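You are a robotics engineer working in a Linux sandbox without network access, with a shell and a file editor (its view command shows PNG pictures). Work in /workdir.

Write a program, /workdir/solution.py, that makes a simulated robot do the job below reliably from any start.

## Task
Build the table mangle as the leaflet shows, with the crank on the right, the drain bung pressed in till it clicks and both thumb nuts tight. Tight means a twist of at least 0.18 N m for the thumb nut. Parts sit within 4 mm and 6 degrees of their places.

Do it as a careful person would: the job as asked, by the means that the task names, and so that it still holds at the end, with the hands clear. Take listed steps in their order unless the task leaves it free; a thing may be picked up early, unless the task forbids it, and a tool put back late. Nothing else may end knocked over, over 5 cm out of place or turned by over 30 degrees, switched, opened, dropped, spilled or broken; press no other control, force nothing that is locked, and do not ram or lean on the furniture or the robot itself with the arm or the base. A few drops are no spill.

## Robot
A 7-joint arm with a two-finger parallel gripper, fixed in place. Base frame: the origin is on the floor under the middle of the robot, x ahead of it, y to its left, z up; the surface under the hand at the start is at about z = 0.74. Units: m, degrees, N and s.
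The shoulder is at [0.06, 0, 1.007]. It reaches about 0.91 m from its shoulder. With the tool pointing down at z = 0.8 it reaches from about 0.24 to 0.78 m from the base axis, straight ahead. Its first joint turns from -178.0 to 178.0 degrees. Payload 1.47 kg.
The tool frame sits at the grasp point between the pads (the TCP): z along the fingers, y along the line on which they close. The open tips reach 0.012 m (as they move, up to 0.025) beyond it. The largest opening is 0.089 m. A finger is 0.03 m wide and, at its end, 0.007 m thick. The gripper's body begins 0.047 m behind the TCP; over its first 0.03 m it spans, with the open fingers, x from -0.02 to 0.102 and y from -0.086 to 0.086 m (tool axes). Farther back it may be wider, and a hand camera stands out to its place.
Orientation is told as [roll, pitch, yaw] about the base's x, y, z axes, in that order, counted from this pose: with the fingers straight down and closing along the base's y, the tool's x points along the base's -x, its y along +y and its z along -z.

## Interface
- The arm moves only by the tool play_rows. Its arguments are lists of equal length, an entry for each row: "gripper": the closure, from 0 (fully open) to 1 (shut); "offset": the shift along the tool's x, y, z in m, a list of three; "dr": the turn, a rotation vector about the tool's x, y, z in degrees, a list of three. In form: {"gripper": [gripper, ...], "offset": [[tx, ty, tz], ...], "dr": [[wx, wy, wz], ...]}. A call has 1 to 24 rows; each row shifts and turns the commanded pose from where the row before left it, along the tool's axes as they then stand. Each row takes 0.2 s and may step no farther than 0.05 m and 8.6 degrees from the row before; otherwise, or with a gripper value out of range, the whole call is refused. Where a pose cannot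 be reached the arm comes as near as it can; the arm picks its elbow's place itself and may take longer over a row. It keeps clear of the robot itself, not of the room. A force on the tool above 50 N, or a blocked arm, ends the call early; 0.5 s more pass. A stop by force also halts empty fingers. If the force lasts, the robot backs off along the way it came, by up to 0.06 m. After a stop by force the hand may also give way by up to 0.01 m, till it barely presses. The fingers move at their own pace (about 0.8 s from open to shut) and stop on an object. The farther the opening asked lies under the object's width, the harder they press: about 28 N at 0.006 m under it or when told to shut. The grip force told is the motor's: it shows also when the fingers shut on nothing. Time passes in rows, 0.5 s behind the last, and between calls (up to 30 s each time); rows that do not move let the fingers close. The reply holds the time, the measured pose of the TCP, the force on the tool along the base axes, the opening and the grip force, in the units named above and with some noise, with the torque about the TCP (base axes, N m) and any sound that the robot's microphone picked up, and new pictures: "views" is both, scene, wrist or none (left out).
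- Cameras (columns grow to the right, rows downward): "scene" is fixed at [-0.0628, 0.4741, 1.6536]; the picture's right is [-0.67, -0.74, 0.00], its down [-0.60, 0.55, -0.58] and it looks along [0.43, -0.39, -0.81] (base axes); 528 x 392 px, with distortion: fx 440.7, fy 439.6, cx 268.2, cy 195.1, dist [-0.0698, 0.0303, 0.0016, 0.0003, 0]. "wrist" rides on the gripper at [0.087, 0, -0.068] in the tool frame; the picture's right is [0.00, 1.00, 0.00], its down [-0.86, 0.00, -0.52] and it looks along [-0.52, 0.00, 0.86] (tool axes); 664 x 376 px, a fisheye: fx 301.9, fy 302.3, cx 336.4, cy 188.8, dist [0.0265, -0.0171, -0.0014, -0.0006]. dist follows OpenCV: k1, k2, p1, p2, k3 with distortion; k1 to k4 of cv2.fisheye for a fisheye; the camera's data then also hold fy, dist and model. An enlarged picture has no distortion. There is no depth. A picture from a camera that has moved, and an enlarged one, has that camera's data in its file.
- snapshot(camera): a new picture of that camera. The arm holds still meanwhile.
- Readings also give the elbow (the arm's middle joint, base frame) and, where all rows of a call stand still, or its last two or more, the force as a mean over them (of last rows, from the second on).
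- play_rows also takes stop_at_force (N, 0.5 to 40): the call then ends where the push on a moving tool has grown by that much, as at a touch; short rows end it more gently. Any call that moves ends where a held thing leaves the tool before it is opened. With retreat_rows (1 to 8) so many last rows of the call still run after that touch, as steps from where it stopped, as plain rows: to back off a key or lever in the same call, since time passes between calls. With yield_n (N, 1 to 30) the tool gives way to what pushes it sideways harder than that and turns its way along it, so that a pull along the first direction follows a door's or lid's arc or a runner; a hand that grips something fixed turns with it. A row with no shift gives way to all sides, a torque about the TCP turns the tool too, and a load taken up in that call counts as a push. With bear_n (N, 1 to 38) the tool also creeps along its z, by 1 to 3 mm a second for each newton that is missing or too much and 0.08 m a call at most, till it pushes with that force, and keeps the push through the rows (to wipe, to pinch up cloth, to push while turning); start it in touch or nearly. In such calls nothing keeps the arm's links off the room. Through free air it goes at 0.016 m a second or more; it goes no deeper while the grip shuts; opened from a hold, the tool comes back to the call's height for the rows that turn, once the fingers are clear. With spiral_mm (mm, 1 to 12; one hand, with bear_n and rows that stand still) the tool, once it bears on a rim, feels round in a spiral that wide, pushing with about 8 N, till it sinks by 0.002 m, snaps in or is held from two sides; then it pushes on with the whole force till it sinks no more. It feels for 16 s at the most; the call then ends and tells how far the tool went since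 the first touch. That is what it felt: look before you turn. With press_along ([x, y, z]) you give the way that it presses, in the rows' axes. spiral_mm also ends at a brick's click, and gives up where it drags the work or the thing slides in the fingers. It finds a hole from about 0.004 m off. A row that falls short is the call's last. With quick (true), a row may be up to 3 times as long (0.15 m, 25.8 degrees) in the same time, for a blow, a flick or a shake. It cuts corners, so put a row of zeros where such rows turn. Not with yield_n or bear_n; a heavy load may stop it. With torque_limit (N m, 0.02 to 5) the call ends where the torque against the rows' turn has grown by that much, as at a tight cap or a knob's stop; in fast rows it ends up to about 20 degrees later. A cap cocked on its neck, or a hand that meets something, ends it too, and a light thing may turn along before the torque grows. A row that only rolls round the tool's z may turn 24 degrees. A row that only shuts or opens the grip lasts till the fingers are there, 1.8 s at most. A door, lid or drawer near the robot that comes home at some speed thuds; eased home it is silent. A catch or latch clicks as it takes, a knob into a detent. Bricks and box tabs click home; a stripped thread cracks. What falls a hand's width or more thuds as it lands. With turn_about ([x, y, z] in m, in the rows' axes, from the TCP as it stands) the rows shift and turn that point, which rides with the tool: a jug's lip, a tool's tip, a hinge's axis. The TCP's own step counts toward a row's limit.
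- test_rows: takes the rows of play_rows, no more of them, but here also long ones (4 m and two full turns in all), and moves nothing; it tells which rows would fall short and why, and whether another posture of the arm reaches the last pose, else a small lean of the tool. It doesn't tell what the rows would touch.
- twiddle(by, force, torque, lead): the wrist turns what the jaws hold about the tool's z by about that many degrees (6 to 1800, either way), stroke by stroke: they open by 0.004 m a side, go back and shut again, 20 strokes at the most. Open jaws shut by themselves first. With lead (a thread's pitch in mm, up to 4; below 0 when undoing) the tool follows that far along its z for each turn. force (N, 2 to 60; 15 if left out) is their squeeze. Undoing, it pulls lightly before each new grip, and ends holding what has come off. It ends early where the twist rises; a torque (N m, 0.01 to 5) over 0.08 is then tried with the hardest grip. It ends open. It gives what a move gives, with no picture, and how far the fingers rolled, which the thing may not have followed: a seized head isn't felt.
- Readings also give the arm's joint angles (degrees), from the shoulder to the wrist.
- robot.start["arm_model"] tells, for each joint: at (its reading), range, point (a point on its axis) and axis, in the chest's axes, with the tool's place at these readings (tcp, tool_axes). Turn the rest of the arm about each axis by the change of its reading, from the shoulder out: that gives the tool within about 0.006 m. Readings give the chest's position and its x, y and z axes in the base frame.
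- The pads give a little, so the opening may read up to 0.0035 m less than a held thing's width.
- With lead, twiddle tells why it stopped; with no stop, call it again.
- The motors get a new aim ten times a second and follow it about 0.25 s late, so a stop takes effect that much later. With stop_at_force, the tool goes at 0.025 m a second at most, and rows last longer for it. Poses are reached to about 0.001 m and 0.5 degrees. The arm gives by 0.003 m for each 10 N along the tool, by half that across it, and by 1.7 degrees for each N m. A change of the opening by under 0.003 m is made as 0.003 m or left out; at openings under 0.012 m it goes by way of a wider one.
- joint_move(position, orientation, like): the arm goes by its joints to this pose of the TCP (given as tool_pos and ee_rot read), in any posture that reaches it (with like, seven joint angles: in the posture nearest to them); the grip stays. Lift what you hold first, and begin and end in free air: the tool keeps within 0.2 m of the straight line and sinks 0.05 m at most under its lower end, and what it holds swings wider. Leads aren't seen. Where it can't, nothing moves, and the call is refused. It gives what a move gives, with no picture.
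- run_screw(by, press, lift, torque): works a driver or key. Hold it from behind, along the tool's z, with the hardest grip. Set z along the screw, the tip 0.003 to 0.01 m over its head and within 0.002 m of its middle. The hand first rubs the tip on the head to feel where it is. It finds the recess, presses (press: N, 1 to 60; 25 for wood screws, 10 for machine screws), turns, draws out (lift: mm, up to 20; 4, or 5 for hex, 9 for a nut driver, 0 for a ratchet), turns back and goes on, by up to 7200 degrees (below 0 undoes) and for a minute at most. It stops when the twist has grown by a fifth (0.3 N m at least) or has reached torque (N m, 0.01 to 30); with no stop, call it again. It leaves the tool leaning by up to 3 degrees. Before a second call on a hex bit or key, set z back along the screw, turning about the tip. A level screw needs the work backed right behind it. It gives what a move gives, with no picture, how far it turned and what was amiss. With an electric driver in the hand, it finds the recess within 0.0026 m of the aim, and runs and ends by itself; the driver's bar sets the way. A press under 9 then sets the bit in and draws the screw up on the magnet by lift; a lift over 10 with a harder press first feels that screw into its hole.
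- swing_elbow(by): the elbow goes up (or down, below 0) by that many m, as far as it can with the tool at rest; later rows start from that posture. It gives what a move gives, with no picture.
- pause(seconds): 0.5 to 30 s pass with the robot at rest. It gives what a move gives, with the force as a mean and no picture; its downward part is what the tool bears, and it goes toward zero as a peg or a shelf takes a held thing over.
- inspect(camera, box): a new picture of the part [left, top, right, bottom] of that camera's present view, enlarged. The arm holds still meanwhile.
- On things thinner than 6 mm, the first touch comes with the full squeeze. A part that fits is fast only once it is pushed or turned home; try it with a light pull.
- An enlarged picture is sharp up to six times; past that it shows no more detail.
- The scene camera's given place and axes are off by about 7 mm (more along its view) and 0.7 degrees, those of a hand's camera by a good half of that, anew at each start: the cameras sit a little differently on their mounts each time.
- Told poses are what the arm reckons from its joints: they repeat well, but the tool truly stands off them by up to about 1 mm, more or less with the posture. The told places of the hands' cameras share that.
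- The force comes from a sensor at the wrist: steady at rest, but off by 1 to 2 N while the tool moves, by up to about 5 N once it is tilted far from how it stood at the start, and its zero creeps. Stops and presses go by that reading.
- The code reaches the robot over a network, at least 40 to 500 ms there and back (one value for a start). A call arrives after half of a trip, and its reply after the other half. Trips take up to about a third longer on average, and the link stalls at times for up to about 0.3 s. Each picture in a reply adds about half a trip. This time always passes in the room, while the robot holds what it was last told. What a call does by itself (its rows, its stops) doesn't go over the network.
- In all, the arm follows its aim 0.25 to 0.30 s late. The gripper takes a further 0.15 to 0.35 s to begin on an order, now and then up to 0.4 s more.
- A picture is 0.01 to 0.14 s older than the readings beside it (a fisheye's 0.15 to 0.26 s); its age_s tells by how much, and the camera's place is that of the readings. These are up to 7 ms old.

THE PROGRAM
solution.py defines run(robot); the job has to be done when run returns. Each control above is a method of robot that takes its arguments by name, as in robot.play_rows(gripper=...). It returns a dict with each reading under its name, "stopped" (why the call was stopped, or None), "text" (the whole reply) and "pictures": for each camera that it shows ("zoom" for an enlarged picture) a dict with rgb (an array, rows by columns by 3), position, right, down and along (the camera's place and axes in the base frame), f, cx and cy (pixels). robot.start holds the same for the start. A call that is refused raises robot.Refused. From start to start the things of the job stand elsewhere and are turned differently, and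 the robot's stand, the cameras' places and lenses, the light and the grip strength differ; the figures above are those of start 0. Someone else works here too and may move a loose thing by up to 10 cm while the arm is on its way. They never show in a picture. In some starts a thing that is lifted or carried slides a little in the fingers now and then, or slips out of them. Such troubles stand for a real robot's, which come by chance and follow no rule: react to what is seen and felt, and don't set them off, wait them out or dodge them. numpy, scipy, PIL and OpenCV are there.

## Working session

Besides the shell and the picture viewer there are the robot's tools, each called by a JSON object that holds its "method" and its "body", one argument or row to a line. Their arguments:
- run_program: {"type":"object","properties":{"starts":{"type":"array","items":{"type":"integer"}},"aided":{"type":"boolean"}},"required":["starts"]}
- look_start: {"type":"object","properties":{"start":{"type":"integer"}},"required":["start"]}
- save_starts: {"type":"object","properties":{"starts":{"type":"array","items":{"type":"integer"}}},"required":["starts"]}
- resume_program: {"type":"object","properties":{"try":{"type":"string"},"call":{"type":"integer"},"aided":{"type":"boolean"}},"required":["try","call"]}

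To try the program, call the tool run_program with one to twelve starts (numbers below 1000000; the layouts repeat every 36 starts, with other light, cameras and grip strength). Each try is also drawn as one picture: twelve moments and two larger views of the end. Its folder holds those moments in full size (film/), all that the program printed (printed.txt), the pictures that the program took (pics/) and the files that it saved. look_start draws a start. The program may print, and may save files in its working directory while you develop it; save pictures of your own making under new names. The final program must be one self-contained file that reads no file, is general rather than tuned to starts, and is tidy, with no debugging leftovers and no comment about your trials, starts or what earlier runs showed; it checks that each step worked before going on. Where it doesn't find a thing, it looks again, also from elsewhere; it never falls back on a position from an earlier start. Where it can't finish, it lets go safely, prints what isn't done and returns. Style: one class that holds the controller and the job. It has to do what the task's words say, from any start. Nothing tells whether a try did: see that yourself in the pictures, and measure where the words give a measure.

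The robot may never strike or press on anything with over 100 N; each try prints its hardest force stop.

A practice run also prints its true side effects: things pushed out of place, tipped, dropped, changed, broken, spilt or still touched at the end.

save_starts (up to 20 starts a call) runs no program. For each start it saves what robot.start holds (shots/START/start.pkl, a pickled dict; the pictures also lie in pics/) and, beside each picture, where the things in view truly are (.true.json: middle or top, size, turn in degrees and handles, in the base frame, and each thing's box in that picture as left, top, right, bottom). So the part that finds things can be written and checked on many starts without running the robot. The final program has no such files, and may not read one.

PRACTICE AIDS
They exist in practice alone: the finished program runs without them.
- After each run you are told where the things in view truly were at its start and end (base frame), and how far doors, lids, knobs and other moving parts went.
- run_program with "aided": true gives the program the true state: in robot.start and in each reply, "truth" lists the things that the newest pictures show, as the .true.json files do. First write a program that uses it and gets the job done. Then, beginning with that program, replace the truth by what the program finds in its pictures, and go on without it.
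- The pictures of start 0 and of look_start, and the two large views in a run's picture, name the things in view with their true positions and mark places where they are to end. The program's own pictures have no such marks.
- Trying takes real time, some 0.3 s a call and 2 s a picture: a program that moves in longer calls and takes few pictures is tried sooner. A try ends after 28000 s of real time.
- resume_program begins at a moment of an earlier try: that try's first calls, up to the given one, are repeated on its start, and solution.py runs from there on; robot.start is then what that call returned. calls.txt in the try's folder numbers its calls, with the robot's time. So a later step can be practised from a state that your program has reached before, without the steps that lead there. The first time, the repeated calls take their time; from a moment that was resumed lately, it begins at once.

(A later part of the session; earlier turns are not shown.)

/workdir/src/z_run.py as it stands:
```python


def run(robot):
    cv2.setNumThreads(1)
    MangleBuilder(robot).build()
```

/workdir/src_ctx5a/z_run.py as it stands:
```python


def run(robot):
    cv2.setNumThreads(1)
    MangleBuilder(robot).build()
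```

```bash
cd /workdir; ls; wc -l src/*.py solution.py; cat dev/build.sh; ls runs | tail
```

```text
__pycache__
dev
pics
runs
shots
solution.py
src
src_ctx3
src_ctx5a
start0
tab.py
   173 src/a_geometry.py
   195 src/b_models.py
   253 src/c_vision.py
   108 src/d_arm.py
   680 src/e_class.py
   218 src/f_job.py
     5 src/z_run.py
  1750 solution.py
  3382 total
#!/bin/bash
# usage: build.sh harness.py  (no argument: the final program)
cd /workdir; cat src/[a-y]_*.py > dev/core.py
if [ -n "$1" ]; then cat dev/core.py dev/$1 > solution.py; else cat dev/core.py src/z_run.py > solution.py; fi
python3 -m py_compile solution.py && python3 -m pyflakes solution.py 2>/dev/null | head; wc -l solution.py
021_start18
021_start19
021_start2
021_start20
021_start4
021_start5
021_start6
021_start7
022_start2
022_start4
```

```bash
cd /workdir; cat src/a_geometry.py src/b_models.py
```

```text
"""Builds the table mangle in the leaflet's order.

Lengths are in mm and angles in degrees; a pose is a 4 x 4 matrix. Every part has a model
made of convex solids, which serves to find it in pictures and to keep the hand clear of it.
The frame's axes: x toward the crank, y toward the back, z up from the board.
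"""
from functools import lru_cache
from itertools import product
from types import SimpleNamespace as Record

import cv2
import numpy as np
from numpy.linalg import inv, norm
from scipy.ndimage import maximum_filter1d
from scipy.spatial import ConvexHull
from scipy.spatial.transform import Rotation


# ---------------------------------------------------------------- poses and solids

def shift(x=0.0, y=0.0, z=0.0):
    pose = np.eye(4)
    pose[:3, 3] = x, y, z
    return pose


def twist(vector):
    """The turn about a rotation vector."""
    pose = np.eye(4)
    pose[:3, :3] = Rotation.from_rotvec(vector, degrees=True).as_matrix()
    return pose


def spin(axis, angle):
    return twist(np.eye(3)["xyz".index(axis)] * angle)


def turn_of(pose):
    return Rotation.from_matrix(pose[:3, :3]).as_rotvec(degrees=True)


def apply(pose, points):
    return np.asarray(points) @ pose[:3, :3].T + pose[:3, 3]


def unit(vector):
    return vector / (norm(vector, axis=-1, keepdims=True) + 1e-12)


def wrap(angle):
    return (angle + 180) % 360 - 180


def bearing_of(vector):
    return np.degrees(np.arctan2(vector[1], vector[0]))


def angle_between(a, b):
    return np.degrees(np.arccos(np.clip(unit(a) @ unit(b), -1, 1)))


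def swing(a, b):
    """The rotation vector of the shortest turn from direction a to direction b."""
    axis = np.cross(a, b)
    return angle_between(a, b) * (unit(axis) if norm(axis) > 1e-9 else np.array([1.0, 0, 0]))


UP = np.array([0.0, 0.0, 1.0])
FINGERS_DOWN = spin("x", 180)


def block(xs, ys, zs):
    return np.array(list(product(xs, ys, zs)), float)


def lathe(profile, axis="z", at=(0, 0, 0), sides=32):
    """A round solid from (place on the axis, radius) pairs."""
    angles = np.arange(sides) * 2 * np.pi / sides
    points = np.array([(r * np.cos(a), r * np.sin(a), h) for h, r in profile for a in angles])
    return np.roll(points, "xyz".index(axis) - 2, axis=1) + at


def edge_points(hull, spacing):
    """Points along a hull's edges: place, direction and the normals of the two faces."""
    face, side = np.nonzero(hull.neighbors > np.arange(len(hull.neighbors))[:, None])
    left, right = hull.equations[face, :3], hull.equations[hull.neighbors[face, side], :3]
    start = hull.points[hull.simplices[face, (side + 1) % 3]]
    span = hull.points[hull.simplices[face, (side + 2) % 3]] - start
    length = norm(span, axis=1) * ((left * right).sum(1) < 0.9999)
    ends = np.cumsum(length)
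    marks = np.arange(spacing / 2, ends[-1], spacing)
    edge = np.searchsorted(ends, marks)
    along = 1 - (ends[edge] - marks) / length[edge]
    return start[edge] + along[:, None] * span[edge], unit(span[edge]), left[edge], right[edge]


def model_of(solids, spacing):
    """A body made of convex solids, with points on the edges that can show."""
    hulls = [ConvexHull(solid) for solid in solids]
    faces = [np.unique(hull.equations.round(5), axis=0) for hull in hulls]
    corners = [hull.points[hull.vertices] for hull in hulls]
    points, tangents, left, right = map(np.vstack, zip(*(edge_points(h, spacing) for h in hulls)))
    angles = (np.arange(16)[:, None] + 0.5) * np.pi / 8
    across = np.cross(tangents, left)
    ring = points[:, None] + 0.15 * (np.cos(angles) * left[:, None] + np.sin(angles) * across[:, None])
    buried = np.zeros(ring.shape[:2], bool)
    for planes, solid in zip(faces, corners):
        near = ((points > solid.min(0) - 1) & (points < solid.max(0) + 1)).all(1)
        buried[near] |= (ring[near] @ planes[:, :3].T + planes[:, 3]).max(2) < 1e-4
    count = buried.sum(1)
    sharp = (left * right).sum(1) < 0.93
    keep = np.where(sharp, (count != 8) & (count < 15), count <= 8)
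    _, sparse = np.unique(np.floor(points[keep] / 3), axis=0, return_index=True)
    low, high = np.vstack(corners).min(0), np.vstack(corners).max(0)
    return Record(faces=faces, corners=corners, points=points[keep], tangents=tangents[keep],
                  left=left[keep], right=right[keep], sharp=sharp[keep], skin=points[keep][sparse],
                  bounds=np.array([(solid.min(0), solid.max(0)) for solid in corners]),
                  middle=(low + high) / 2, half=(high - low) / 2, radius=norm(high - low) / 2)


def hidden_by(model, eye, points):
    """Which of the points the model hides from the eye (all in the model's axes)."""
    length = norm(eye - points, axis=1)
    rays = (eye - points) / length[:, None]
    middles, radii = model.bounds.mean(1) - eye, norm(np.ptp(model.bounds, axis=1), axis=1) / 2
    passing = (middles @ rays.T) ** 2 > ((middles ** 2).sum(1) - radii ** 2)[:, None]
    hidden = np.zeros(len(points), bool)
    for index in np.flatnonzero(passing.any(1)):
        planes, near = model.faces[index], np.flatnonzero(passing[index] & ~hidden)
        rate = planes[:, :3] @ rays[near].T + 1e-9
        cross = -(planes[:, :3] @ points[near].T + planes[:, 3:] + 0.05) / rate
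        enter = np.where(rate < 0, cross, 0).max(0)
        leave = np.where(rate > 0, cross, length[near]).min(0)
        hidden[near] = leave - np.maximum(enter, 0) > 0.3
    return hidden


def distance_to(model, points, limit):
    """How far the nearest of the points is from the model, up to the limit."""
    points = points[(abs(points - model.middle) < model.half + limit).all(1)] if limit > 0 else points
    for planes, (low, high) in zip(model.faces, model.bounds) if len(points) else ():
        outside = np.maximum(low - points, points - high).max(1)
        near = outside < limit
        if near.any():
            depth = (points[near] @ planes[:, :3].T + planes[:, 3]).max(1)
            limit = min(limit, np.maximum(depth, outside[near]).min())
    return limit


def lowest_point(bodies):
    return min(apply(pose, corners)[:, 2].min() for model, pose in bodies for corners in model.corners)


def extent(model, pose, way):
    """The least and the greatest place of a model along a direction."""
    places = apply(pose, np.vstack(model.corners)) @ way
    return places.min(), places.max()


def resting(model, pose):
    """The pose shifted so that the model lies on z = 0 with its middle over the origin."""
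    return shift(*-apply(pose, model.middle)[:2], -lowest_point([(model, pose)])) @ pose


def clearance(bodies, obstacles, limit):
    """The least gap between two lists of (model, pose), up to the limit."""
    for (model, pose), (other, other_pose) in product(bodies, obstacles):
        between = inv(other_pose) @ pose
        if norm(apply(between, model.middle) - other.middle) < model.radius + other.radius + limit:
            limit = distance_to(other, apply(between, model.skin), limit)
            limit = distance_to(model, apply(inv(between), other.skin), limit)
    return limit


# ---------------------------------------------------------------- the kit and the hand

SIDES = (-1, 1)
BOARD_HEIGHT = 749.0
POST_X, POST_TOP, STUD_Y, STUD_TOP = 105.0, 171.0, 20.5, 195.0
DRAIN, SLOT_Y, CRANK_RADIUS = (55.0, -28.0), 57.9, 45.0


def frame_solids():
    solids = [block((-125, 125), (-60, 68), (0, 13))]
    post = ((11.45, 13), (28, 13), (28, POST_TOP), (13.45, POST_TOP), (11.45, POST_TOP - 3.2))
    for s in SIDES:
        solids += [np.array([(s * x, t * y, z) for x in (96, 114) for y, z in post]) for t in SIDES]
        solids += [block((s * 96, s * 114), (-11.45, 11.45), (13, 50)),
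                   lathe(((POST_TOP, 3), (STUD_TOP - 1, 3), (STUD_TOP, 2)), at=(s * POST_X, s * STUD_Y, 0)),
                   block((-50, 50), (s * 45, s * 48), (13, 17)),
                   block((s * 90, s * 93), (-20, 20), (13, 17)),
                   block((s * 72, s * 86.3), (50, 54.6), (13, 40)),
                   block((s * 72, s * 86.3), (61.2, 66), (13, 40)),
                   block((s * 86.3, s * 90.7), (50, 66), (13, 37))]
    return solids


def drain_solids():
    return [lathe(((3.5, 5.5), (3.7, 5.5)), at=(*DRAIN, 0))]


def pan_solids():
    solids = [block((-88, 88), (-43, 43), (0, 3.5)), *drain_solids()]
    for s in SIDES:
        solids += [block((-88, 88), (s * 40.6, s * 43), (3.5, 20)),
                   block((s * 85.6, s * 88), (-40.6, 40.6), (3.5, 20))]
    return solids


def bung_solids():
    return [lathe(((4, 8.5), (24, 8.5), (26, 7))), lathe(((0, 2.5), (1, 4), (2.5, 4.8), (4, 5)))]


def flanges(foot, top):
    """The four lips by which a slider embraces the posts."""
    outline = ((12.5, foot), (12.5, top), (9.55, top), (9.55, foot + 3), (11, foot))
    return [np.array([(s * x, t * y, z) for y in (10.95, 15.4) for x, z in outline])
            for s in SIDES for t in SIDES]


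def bearing_solids():
    base = ((9, 0), (10.95, 2.5), (10.95, 14))
    cheek = ((5.5, 14), (10.95, 14), (10.95, 26), (9, 26), (5.5, 21))
    return ([np.array([(x, s * y, z) for x in (-12.5, 12.5) for s in SIDES for y, z in base])]
            + [np.array([(x, s * y, z) for x in (-12.5, 12.5) for y, z in cheek]) for s in SIDES]
            + flanges(0, 26))


def block_solids():
    return [block((-12.4, 12.4), (-10.95, 10.95), (5.8, 24)), block((-8.8, 8.8), (-9, 9), (0, 5.8)),
            lathe(((24, 3.95), (31, 3.95), (33, 2.75)))] + flanges(5.8, 24)


def roller_body():
    return lathe(((-85, 20), (-83, 22), (83, 22), (85, 20)), "x")


def crank_roller_solids():
    return [roller_body(), lathe(((-91, 12), (91, 12)), "x"), lathe(((-116, 5), (134, 5)), "x")]


def crank_solids():
    return [block((134, 138), (-7.6, 52), (-8, 8)), lathe(((138, 7), (171, 7)), "x", at=(0, CRANK_RADIUS, 0))]


def plain_roller_solids():
    return [roller_body(), lathe(((-94, 13), (-92, 15), (92, 15), (94, 13)), "x"),
            lathe(((-114, 11), (114, 11)), "x")]


def spring_solids():
    bend = [(1.3 * np.cos(a), 6.4 + 1.3 * np.sin(a)) for a in np.radians(range(0, 91, 18))]
    return [lathe([(2.2 - h, r) for h, r in bend] + [(19.6 + h, r) for h, r in bend])]


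def bar_solids():
    return [block((-120, 120), (-28, 28), (0, 12))] + [
        lathe(((12, 3.75), (12.2, 3.75)), at=(s * POST_X, s * STUD_Y, 0)) for s in SIDES]


def nut_solids():
    return [lathe(((5, 14.55), (16, 14.55))), lathe(((0, 11), (5, 11))), lathe(((16, 3.15), (16.2, 3.15)))]


def crank_room_solids():
    """Where the crank and the hand that lowers it need the board free."""
    return [block((125, 180), (-25, 85), (0, 80))]


def guard_solids():
    return [block((-85, 85), (-2.5, 2.5), (0, 60))]


def kit():
    """What is known of each kind of part.

    size, core: of its painted body and its middle. period: the turn about its z that leaves it the same (0: any).
    rests: the ways it can lie, the usual one first. slack: how much higher and more tilted it may lie.
    flip: a half turn that leaves it looking nearly the same. mark: what then tells its ends apart.
    lost_at: where one of them got out of hand.
    """
    def kind(solids, paint, count, size, period, rests, slack=(0, 0, 0)):
        model = model_of(solids, 0.7 if max(size) < 40 else 2)
        rests = [resting(model, rest) for rest in rests]
        return Record(model=model, paint=paint, count=count, size=np.array(size), period=period, rests=rests,
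                      core=model.middle, slack=slack, small=max(size) < 40, flip=None, lost_at=None)

    def rolled(first, last, step):
        return [spin("x", angle) for angle in range(first, last, step)]

    upright, on_side, on_end, upturned = np.eye(4), spin("x", 90), spin("y", 90), spin("x", 180)
    kinds = {
        "pan": kind(pan_solids(), "steel", 1, (176, 86, 20), 360, rolled(0, 360, 45), (2, 2, 2)),
        "bung": kind(bung_solids(), "black", 1, (17, 17, 26), 0, [upright, on_end, upturned]),
        "bearing": kind(bearing_solids(), "gold", 2, (25, 28, 26), 180, [upright, on_end, on_side, upturned]),
        "crank roller": kind(crank_roller_solids() + crank_solids(), "cream", 1, (170, 44, 44), 360,
                             rolled(-19, 341, 36), (6, 8, 2)),
        "plain roller": kind(plain_roller_solids(), "slate", 1, (170, 44, 44), 180, [upright], (7, 0, 2)),
        "block": kind(block_solids(), "black", 2, (25, 28, 30), 180, [upright, on_end, on_side, upturned]),
        "spring": kind(spring_solids(), "wire", 2, (16, 16, 21), 0, [upright, on_end]),
        "bar": kind(bar_solids(), "copper", 1, (240, 56, 12), 180, rolled(0, 360, 45), (9, 3, 4)),
        "nut": kind(nut_solids(), "gold", 2, (29, 29, 16), 0, [upright, upturned, on_end]),
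        "guard": kind(guard_solids(), "blue", 1, (170, 5, 60), 180, rolled(0, 180, 30), (2, 5, 1))}
    for name, entry in kinds.items():
        entry.name = name
    kinds["crank roller"].core = np.zeros(3)
    kinds["pan"].flip, kinds["pan"].mark = spin("z", 180), model_of(drain_solids(), 0.7)
    kinds["bung"].flip, kinds["bung"].mark = shift(z=28) @ upturned, kinds["bung"].model
    return kinds


def righted(kind, pose):
    """Of the poses that look alike, the one with the part's y level or its z upward."""
    if kind.name == "plain roller":
        return pose @ spin("x", np.degrees(np.arctan2(-pose[2, 1], pose[2, 2])))
    if kind.period == 0:
        pose = pose @ spin("z", np.degrees(np.arctan2(pose[2, 1], pose[2, 0])))
    if kind.name in ("guard", "spring") and pose[2, 2] < 0:
        return pose @ shift(z=2 * kind.model.middle[2]) @ spin("y", 180)
    return pose


FULL_OPENING = 88.8


def link_angle(gap):
    """The fingers swing on 55 mm links; this is their angle from the tool's z, in radians."""
    return np.arcsin(gap / 110 - 0.149)


def tip_reach(gap):
    """How far the finger tips stand beyond the TCP."""
    return 55 * np.cos(link_angle(gap)) - 30


@lru_cache(maxsize=None)
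def fingers_model(gap):
    half, tip, angle = gap / 2, tip_reach(gap), link_angle(gap) + 0.42
    knuckle = (35 + 60 * np.sin(angle), 60 * np.cos(angle) - 97)
    inner = ((half + 2, tip - 42), (half + 17, tip - 42), (12, -80), (30, -80))
    outer = ((half + 8, tip - 40), (half + 16, tip - 40), knuckle, (46, -98), (36, -98))
    solids = []
    for s in SIDES:
        solids += [block((-15, 15), (s * half, s * (half + 7)), (tip - 42, tip)),
                   block((-15, 15), (s * (half + 7), s * (half + 13.5)), (tip - 42, tip - 11)),
                   np.array([(x, s * y, z) for x in (-15, 15) for y, z in inner]),
                   np.array([(x, s * y, z) for x in (-7, 7) for y, z in outer])]
    return model_of(solids, 3)


def hand_solids():
    """The gripper's body, the camera on its strut, the box across from it and the wrist."""
    return [np.vstack([block((-20, 32), (-51, 51), [-47]), block((-37, 37), (-50, 50), [-155])]),
            block((74, 112), (-15, 15), (-100, -58)),
            np.vstack([block((84, 92), (-6, 6), (-96, -80)), block((26, 34), (-6, 6), (-142, -124))]),
            block((-57, -28), (-19, 19), (-125, -81)),
            lathe(((-290, 50), (-155, 50)), sides=12)]


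def forearm_solids():
    return [lathe(((-260, 70), (30, 70), (55, 40)), sides=12)]


def neighbour_solids():
    """The leaflet behind the board and the basket at its left end."""
    return [np.vstack([block((-212, 212), (188, 340), [-9]), block((-212, 212), (333, 345), [280])]),
            block((-680, -418), (-190, 230), (-9, 85))]
```

```bash
cd /workdir; cat src/c_vision.py src/d_arm.py
```

```text
# ---------------------------------------------------------------- pictures

def view_of(picture):
    """A picture with its camera's pose as told."""
    u, _, w = np.linalg.svd(np.array([picture["right"], picture["down"], picture["along"]]).T)
    pose = shift(*np.array(picture["position"]) * 1000)
    pose[:3, :3] = u @ w
    rgb = np.asarray(picture["rgb"], np.float32)
    return Record(pose=pose, lens=picture.get("model"), dist=picture.get("dist"),
                  focal=np.array([picture["f"], picture.get("fy", picture["f"])]),
                  centre=np.array([picture["cx"], picture["cy"]]), size=np.array(rgb.shape[1::-1]),
                  tone=cv2.GaussianBlur(np.log(rgb + 25), (0, 0), 0.8), fingers=[], edges=None, paint=None)


def pixels(view, points):
    """Where points, given in the camera's axes, show in its picture."""
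    x, y, z = np.moveaxis(points, -1, 0)
    if view.lens == "fisheye":
        radius = np.hypot(x, y) + 1e-9
        angle = np.arctan2(radius, z)
        scale = angle * np.polyval([*view.dist[::-1], 1], angle ** 2) / radius
    else:
        scale = 1 / np.maximum(z, 1)
        if view.lens == "radial":
            k1, k2, _, _, k3 = view.dist
            scale = scale * np.polyval([k3, k2, k1, 1], np.minimum((x * x + y * y) * scale ** 2, 1.5))
    return np.stack([x * scale, y * scale], -1) * view.focal + view.centre


def project(view, points):
    return pixels(view, apply(inv(view.pose), points))


def in_picture(view, spots, border=0):
    return ((spots > border) & (spots < view.size - 1 - border)).all(-1)


def sample(image, spots):
    spots = spots.astype(np.float32)
    return cv2.remap(image, spots[..., 0], spots[..., 1], cv2.INTER_LINEAR)


def unhidden(view, points, blockers):
    """Which of the points (base frame) are in the picture with nothing known before them."""
    clear = in_picture(view, project(view, points), 4)
    eye = view.pose[:3, 3]
    rays = unit(points - eye)
    for model, pose in [*blockers, *view.fingers]:
        middle = apply(pose, model.middle) - eye
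        near = clear & ((rays @ middle) ** 2 > middle @ middle - model.radius ** 2)
        if near.any():
            back = inv(pose)
            clear[near] = ~hidden_by(model, apply(back, eye), apply(back, points[near]))
    return clear


def outline(view, model, pose, blockers, most):
    """The edge points that the view shows (base frame), their outward normals in the picture,
    and which of them lie on the model's rim."""
    eye = apply(inv(pose), view.pose[:3, 3])
    ray = eye - model.points
    left, right = (ray * model.left).sum(1) > 0, (ray * model.right).sum(1) > 0
    index = np.flatnonzero(np.where(model.sharp, left | right, left ^ right))
    index = index[in_picture(view, project(view, apply(pose, model.points[index])), 4)]
    index = index[::1 + len(index) // (2 * most)]
    index = index[~hidden_by(model, eye, model.points[index])]
    index = index[unhidden(view, apply(pose, model.points[index]), blockers)]
    points = apply(pose, model.points[index])
    along, outward = (project(view, points + 0.1 * way[index] @ pose[:3, :3].T) - project(view, points)
                      for way in (model.tangents, model.left + model.right))
    normals = unit(along[:, ::-1] * [1, -1])
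    normals[(normals * outward).sum(1) < 0] *= -1
    return points, normals, (left ^ right)[index]


def pyramid(field):
    """The field blurred by 1, 2, 4, 8 and 16 pixels; each level is half the size of the one before."""
    levels = [cv2.GaussianBlur(field.astype(np.float32), (0, 0), 1)]
    while len(levels) < 5:
        levels.append(cv2.GaussianBlur(cv2.pyrDown(levels[-1]), (0, 0), 0.75))
    return levels


def edges_at(view, spots, level):
    """Edge strength and direction (as a doubled angle) at the spots, blurred to a level of the pyramid."""
    if view.edges is None:
        dy, dx = np.gradient(view.tone, axis=(0, 1))
        field = np.dstack([(dx * dx - dy * dy).sum(2), 2 * (dx * dy).sum(2)])
        view.edges = pyramid(field / ((dx * dx + dy * dy).sum(2)[..., None] + 0.035 ** 2))
    return sample(view.edges[level], spots / 2 ** level) * max(1, 2 ** level / 2.5)


def nearest_edges(view, spots, normals, reach):
    """The offset along each normal to the likeliest edge within reach; NaN where there is none."""
    steps = np.arange(-reach - 1, reach + 2)
    line = spots[:, None] + steps[:, None] * normals[:, None]
    along = normals[:, None, ::-1] * [1, -1]
    tone = sum(sample(view.tone, line + k * along) for k in (-1.5, 0, 1.5)) / 3
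    slope = norm(tone[:, 2:] - tone[:, :-2], axis=2)
    before, here, after = slope[:, :-2], slope[:, 1:-1], slope[:, 2:]
    peaks = (here >= after) & (here > before) & (here > 0.05)
    merit = peaks * np.minimum(here, 0.3 + 0.1 * here) * np.exp(-0.5 * (steps[2:-2] / (0.6 * reach)) ** 2)
    best = np.arange(len(spots)), merit.argmax(1)
    bend = np.minimum(before[best] - 2 * here[best] + after[best], -1e-9)
    offset = steps[2:-2][best[1]] + 0.5 * (before[best] - after[best]) / bend
    return np.where(peaks.any(1), offset, np.nan)


def nudged(pose, pivot, change):
    """The pose shifted along and turned about the pivot's axes."""
    return pivot @ shift(*change[:3]) @ twist(change[3:]) @ inv(pivot) @ pose


def pixel_rates(view, points, normals, pivot):
    """How fast edge points move along their normals with each of the six changes about the pivot."""
    axes = pivot[:3, :3].T
    motions = [*np.broadcast_to(axes[:, None], (3, *points.shape)),
               *np.radians(np.cross(axes[:, None], points - pivot[:3, 3]))]
    moved = project(view, points + 0.01 * np.array(motions)) - project(view, points)
    return (moved * normals).sum(2).T / 0.01


def pivot_of(model, pose, axes):
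    """The axes, moved to the model's middle unless they have a place of their own."""
    return axes if axes[:3, 3].any() else shift(*apply(pose, model.middle)) @ axes


def search(model, pose, views, spread, blockers=(), axes=np.eye(4), paint=None, rounds=5):
    """The pose near the given one that the views' edges (and paint) support best, and its score."""
    chance = np.random.default_rng(0)
    spread = np.array(spread, float)
    score = 0.0
    for _ in range(rounds):
        pivot = pivot_of(model, pose, axes)
        changes = chance.uniform(-1, 1, (240, 6)) * spread
        changes[0] = 0
        turns = Rotation.from_rotvec(changes[:, 3:], degrees=True).as_matrix().transpose(0, 2, 1)
        total, count = np.zeros(len(changes)), 0
        for view in views:
            points, normals, rim = outline(view, model, pose, blockers, 120)
            if len(points) < 12:
                continue
            spots = pixels(view, apply(inv(view.pose) @ pivot,
                                       apply(inv(pivot), points) @ turns + changes[:, None, :3]))
            wander = np.sqrt(((spots - spots[0]) ** 2).sum(2).mean())
            level = int(np.clip(np.round(np.log2(wander / 4 + 0.1)), 0, 4))
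            doubled = np.c_[normals[:, 0] ** 2 - normals[:, 1] ** 2, 2 * normals[:, 0] * normals[:, 1]]
            total += (edges_at(view, spots, level) * doubled).sum((1, 2))
            if paint:
                step = (1 + 2 ** level) * normals * rim[:, None]
                inside, outside = (paint_at(view, paint, spots + s * step, level) for s in SIDES)
                total += (inside - 0.7 * outside).sum(1)
            count += len(points)
        if not count:
            return pose, 0.0
        pose, score = nudged(pose, pivot, changes[total.argmax()]), total.max() / count
        spread *= 0.55
    return pose, score


def fit(model, pose, views, doubt, blockers=(), axes=np.eye(4), reaches=(5, 4, 3, 3), mount_doubt=None):
    """Draws the model's edges onto the views' edges by weighted least squares.

    doubt is how far off each of the six changes may be. With mount_doubt the cameras' common
    mounting error is fitted too and the views are put right. Gives the pose, the share of edge
    points that then lie on an edge (support), and that share among those that fix x or y (firm).
    """
    doubt = np.r_[doubt, np.zeros(6) if mount_doubt is None else mount_doubt]
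    moved = np.zeros(12)
    for reach in reaches:
        pivot = pivot_of(model, pose, axes)
        rates, offsets = [np.zeros((0, 12))], [np.zeros(0)]
        for view in views:
            points, normals, _ = outline(view, model, pose, blockers, 700)
            if len(points):
                offsets.append(nearest_edges(view, project(view, points), normals, reach))
                rates.append(np.c_[pixel_rates(view, points, normals, pivot),
                                   -pixel_rates(view, points, normals, view.pose)] * doubt)
        rates, offsets, step = np.vstack(rates), np.concatenate(offsets), np.zeros(12)
        found = np.isfinite(offsets)
        if found.sum() < 12:
            return Record(pose=pose, support=0.0, firm=0.0, count=len(offsets))
        for _ in range(5):
            misfit = (offsets - rates @ step)[found]
            weighted = rates[found].T * min(1, 60 / found.sum()) / (1 + (misfit / max(0.7, reach / 4)) ** 2)
            step = np.linalg.solve(weighted @ rates[found] + np.eye(12), weighted @ offsets[found] - moved)
        moved += step
        pose = nudged(pose, pivot, step[:6] * doubt[:6])
        for view in views if mount_doubt is not None else ():
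            view.pose = nudged(view.pose, view.pose, step[6:] * doubt[6:])
    near = max(1.3, 0.45 * min(view.focal[0] / norm(view.pose[:3, 3] - pivot[:3, 3]) for view in views))
    hits, bearing = abs(offsets - rates @ step) < near, rates[:, :2] ** 2 + 1e-9
    return Record(pose=pose, support=hits.mean(), firm=(hits @ bearing / bearing.sum(0)).min(), count=len(hits))


# Ranges of red over green, green over blue and brightness (logarithms), told from the board's wood.
PAINTS = {"red": ((0.2, 3), (-0.6, -0.08), (-3, 1)),
          "gold": ((-0.1, 0.5), (0.22, 2), (-3, 1)),
          "black": ((-0.2, 0.1), (-0.4, -0.06), (-3, -0.7)),
          "wire": ((-0.14, 0.06), (-0.35, -0.07), (-3, 1)),
          "steel": ((-0.16, -0.03), (-0.35, -0.15), (-0.7, 1)),
          "slate": ((-0.28, -0.13), (-0.4, -0.21), (-1.1, -0.05)),
          "cream": ((-0.11, 0), (-0.18, -0.05), (-0.3, 1)),
          "copper": ((0.12, 0.42), (-0.1, 0.22), (-1.3, -0.2)),
          "blue": ((-0.8, 0.1), (-1.2, -0.33), (-2, 0.3))}
PAINT_SOFTNESS = (0.05, 0.06, 0.25)
WOOD = (0.1, 0.23)


def wood_among(colours):
    """The colour of the board: the commonest of the bright, mildly warm ones."""
    woody = colours[(abs(colours[:, :2] - WOOD) < (0.12, 0.13)).all(1) & (colours[:, 2] > 4.5)]
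    if len(woody) < 0.04 * len(colours):
        return np.array([*WOOD, 5.25])
    return np.median(woody[woody[:, 2] >= np.percentile(woody[:, 2], 35)], axis=0)


def paint_at(view, paint, spots, level=0):
    """How much the spots look like the given paint, from 0 to 1, blurred to a level of the pyramid."""
    if view.paint != paint:
        red, green, blue = cv2.split(view.tone)
        colours, field = (red - green, green - blue, green), np.ones_like(red)
        wood = wood_among(np.column_stack([colour[::4, ::4].ravel() for colour in colours]))
        for colour, (low, high), softness in zip(colours, (PAINTS[paint] + wood[:, None]).tolist(), PAINT_SOFTNESS):
            field = np.minimum(field, 0.5 + np.minimum(colour - low, high - colour) / softness)
        view.paint, view.painted = paint, pyramid(np.maximum(field, 0))
    return sample(view.painted[level], spots / 2 ** level)


def paint_spots(views, kind, rest, grid, blockers, count):
    """The score, place and turn of the spots on a level grid where a part's outline best fits its paint."""
    seen, painted = np.full(grid.shape[:2], 0.3), np.zeros(grid.shape[:2])
    for view in views:
        clear = unhidden(view, grid.reshape(-1, 3), blockers).reshape(seen.shape)
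        seen += clear
        painted += clear * paint_at(view, kind.paint, project(view, grid))
    cell = norm(grid[0, 1, :2] - grid[0, 0, :2])
    half = abs(rest[:2, :3]) @ kind.size / 2 + 2
    steps = np.arange(-round(norm(half) / cell) - 4, round(norm(half) / cell) + 5) * cell
    turns = [0] if kind.small else range(0, 180, 10)
    scores = []
    for turn in turns:
        beyond = (abs(np.dstack(np.meshgrid(steps, steps)) @ spin("z", turn)[:2, :2]) - half).max(2)
        inner, ring = beyond < 0, (beyond > 3) & (beyond < 13)
        scores.append(cv2.filter2D(painted / seen, -1, inner / inner.sum() - ring / ring.sum()))
    best, spots = np.max(scores, axis=0), []
    while len(spots) < count and best.max() > 0.12:
        row, column = np.unravel_index(best.argmax(), best.shape)
        turn = turns[np.argmax([score[row, column] for score in scores])]
        spots.append((best[row, column], grid[row, column], turn))
        best[norm(grid - grid[row, column], axis=2) < 20 + half.max() / 2] = 0
    return spots

# ---------------------------------------------------------------- the arm's postures and ways

SHOULDER = np.array([60.0, 0.0, 1007.0])
UPPER_ARM, FOREARM = 297.7, 351.2
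CAMERA_PLACE, CAMERA_AXIS = np.array([87.0, 0.0, -68.0]), np.array([-0.518, 0.0, 0.855])
READY_JOINTS = [0, -20, 0, 90, 0, 110, 0]


def posture(tool):
    """The wrist's place (from the shoulder), bend and roll, and the forearm's way, with the elbow up."""
    along = tool[:3, 2]
    flange = tool[:3, 3] - 247 * along - SHOULDER
    forearm = unit(flange * [1, 1, 0] - 100 * UP)
    for _ in range(5):
        outward = unit(forearm - (forearm @ along) * along)
        wrist = flange - 76 * outward
        span = norm(wrist)
        fold = np.arccos(np.clip((span ** 2 + FOREARM ** 2 - UPPER_ARM ** 2) / (2 * span * FOREARM), -1, 1))
        pitch = np.arcsin(wrist[2] / span) - fold - np.radians(12.75)
        forearm = np.cos(pitch) * unit(wrist * [1, 1, 0]) + np.sin(pitch) * UP
    return wrist, angle_between(forearm, along), angle_between(outward, tool[:3, 0]), forearm


def forearm_pose(tool):
    wrist, _, _, forearm = posture(tool)
    return shift(*SHOULDER + wrist) @ twist(swing(UP, forearm))


def strain(tool):
    """0 for a tool pose that the arm takes with ease, 1 at the edge of what it can take."""
    wrist, bend, roll, _ = posture(tool)
    span, out = norm(wrist), wrist @ unit(tool[:3, 3] * [1, 1, 0])
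    return max(0, (span - 590) / 52, (200 - span) / 55, (170 - out) / 90,
               (roll - 100) / 60, (35 - bend) / 22, (bend - 135) / 30)


def effort(tool):
    """The cost of working at a tool pose; the fingers had best close on a level line."""
    return 10 * max(strain(tool), strain(shift(z=40) @ tool)) ** 4 + 6 * abs(tool[2, 1])


def way_out(tool):
    """The direction in which the fingers come off a part: as near to upward as their pads allow."""
    return unit(UP - tool[2, 1] * tool[:3, 1])


def within_reach(tool):
    """The tool pose, drawn toward the robot as far as the arm's length needs."""
    while norm(posture(tool)[0]) > 642 and norm(tool[:2, 3]) > 400:
        tool = shift(*-4 * unit(tool[:3, 3] * [1, 1, 0])) @ tool
    return tool


def hand_at(heading, lean=0.0):
    """Fingers down, the camera toward the heading; a positive lean lowers the camera."""
    return spin("z", heading) @ spin("y", lean) @ FINGERS_DOWN


def blend(start, goal, count):
    """Poses from start to goal that turn the hand the way round that the wrist allows."""
    leans = [swing(-UP, pose[:3, 2]) for pose in (start, goal)]
    headings = [bearing_of((twist(-lean) @ pose)[:3, 0]) for lean, pose in zip(leans, (start, goal))]
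    azimuths = [bearing_of(pose[:3, 3]) for pose in (start, goal)]
    headings = [azimuth + wrap(heading - azimuth) for heading, azimuth in zip(headings, azimuths)]
    ends = np.array([[*pose[:3, 3], *lean, heading] for pose, lean, heading in zip((start, goal), leans, headings)])
    return [shift(*row[:3]) @ twist(row[3:6]) @ hand_at(row[6]) for row in np.linspace(*ends, count)]


def grip_of(at, heading, lean, width, play, cost=0.0):
    """A way to hold a part: the middle of the finger tips at a point, opening by play a side."""
    pose = shift(*at) @ hand_at(heading, lean) @ shift(z=-tip_reach(width))
    return Record(pose=pose, width=width, play=play, cost=cost + abs(lean) / 5)


def twins(kind, pose):
    """The poses that a part's symmetry makes equal to this one."""
    return [pose @ spin("z", turn) for turn in range(0, 360, kind.period or 15)]


def moving_grips(kind, pose):
    """Grips for setting a small resting part down elsewhere, each with the rest it then has.

    The steeply leaning ones (tips) turn it by a quarter turn toward upright on the way.
    """
    upward = max([*pose[:3, :3].T, *-pose[:3, :3].T], key=lambda axis: axis[2])
    pose = twist(swing(upward, UP)) @ pose
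    middle, axis = apply(pose, kind.model.middle), pose[:3, 2]
    if abs(axis[2]) < 0.7:
        headings = bearing_of(axis) + np.arange(0, 360, 180 if kind.name == "spring" else 90)
    else:
        headings = bearing_of(pose[:3, 0]) + np.arange(0, 360, 90 if kind.period else 30)
    grips = []
    leans = [(lean, 0) for lean in (0, 8, -8, 16, -16, 28, -28)] + [(35, -90), (-55, 90)]
    for heading, (lean, turn) in product(headings, leans):
        hand = hand_at(heading, lean)
        quarter = twist(-turn * hand[:3, 1])
        rest = resting(kind.model, quarter @ pose)
        width = np.ptp(extent(kind.model, pose, hand[:3, 1]))
        if turn and (kind.name == "bung" or rest[2, 2] < axis[2] + 0.5):
            continue
        for back, up in product((0, 3, 6) if turn else (0,), (-4, -1, 2)):
            cost = (back + up) / 3 + 4 * abs(axis @ hand[:3, 1])
            grip = grip_of(middle + up * UP + back * quarter[2, :3], heading, lean, width, 3, cost)
            grip.pose, grip.rest, grip.tips = inv(pose) @ grip.pose, rest, bool(turn)
            if lowest_point([(fingers_model(round(width)), rest @ grip.pose)]) > 1:
                grips.append(grip)
    return sorted(grips, key=lambda grip: grip.cost)
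```

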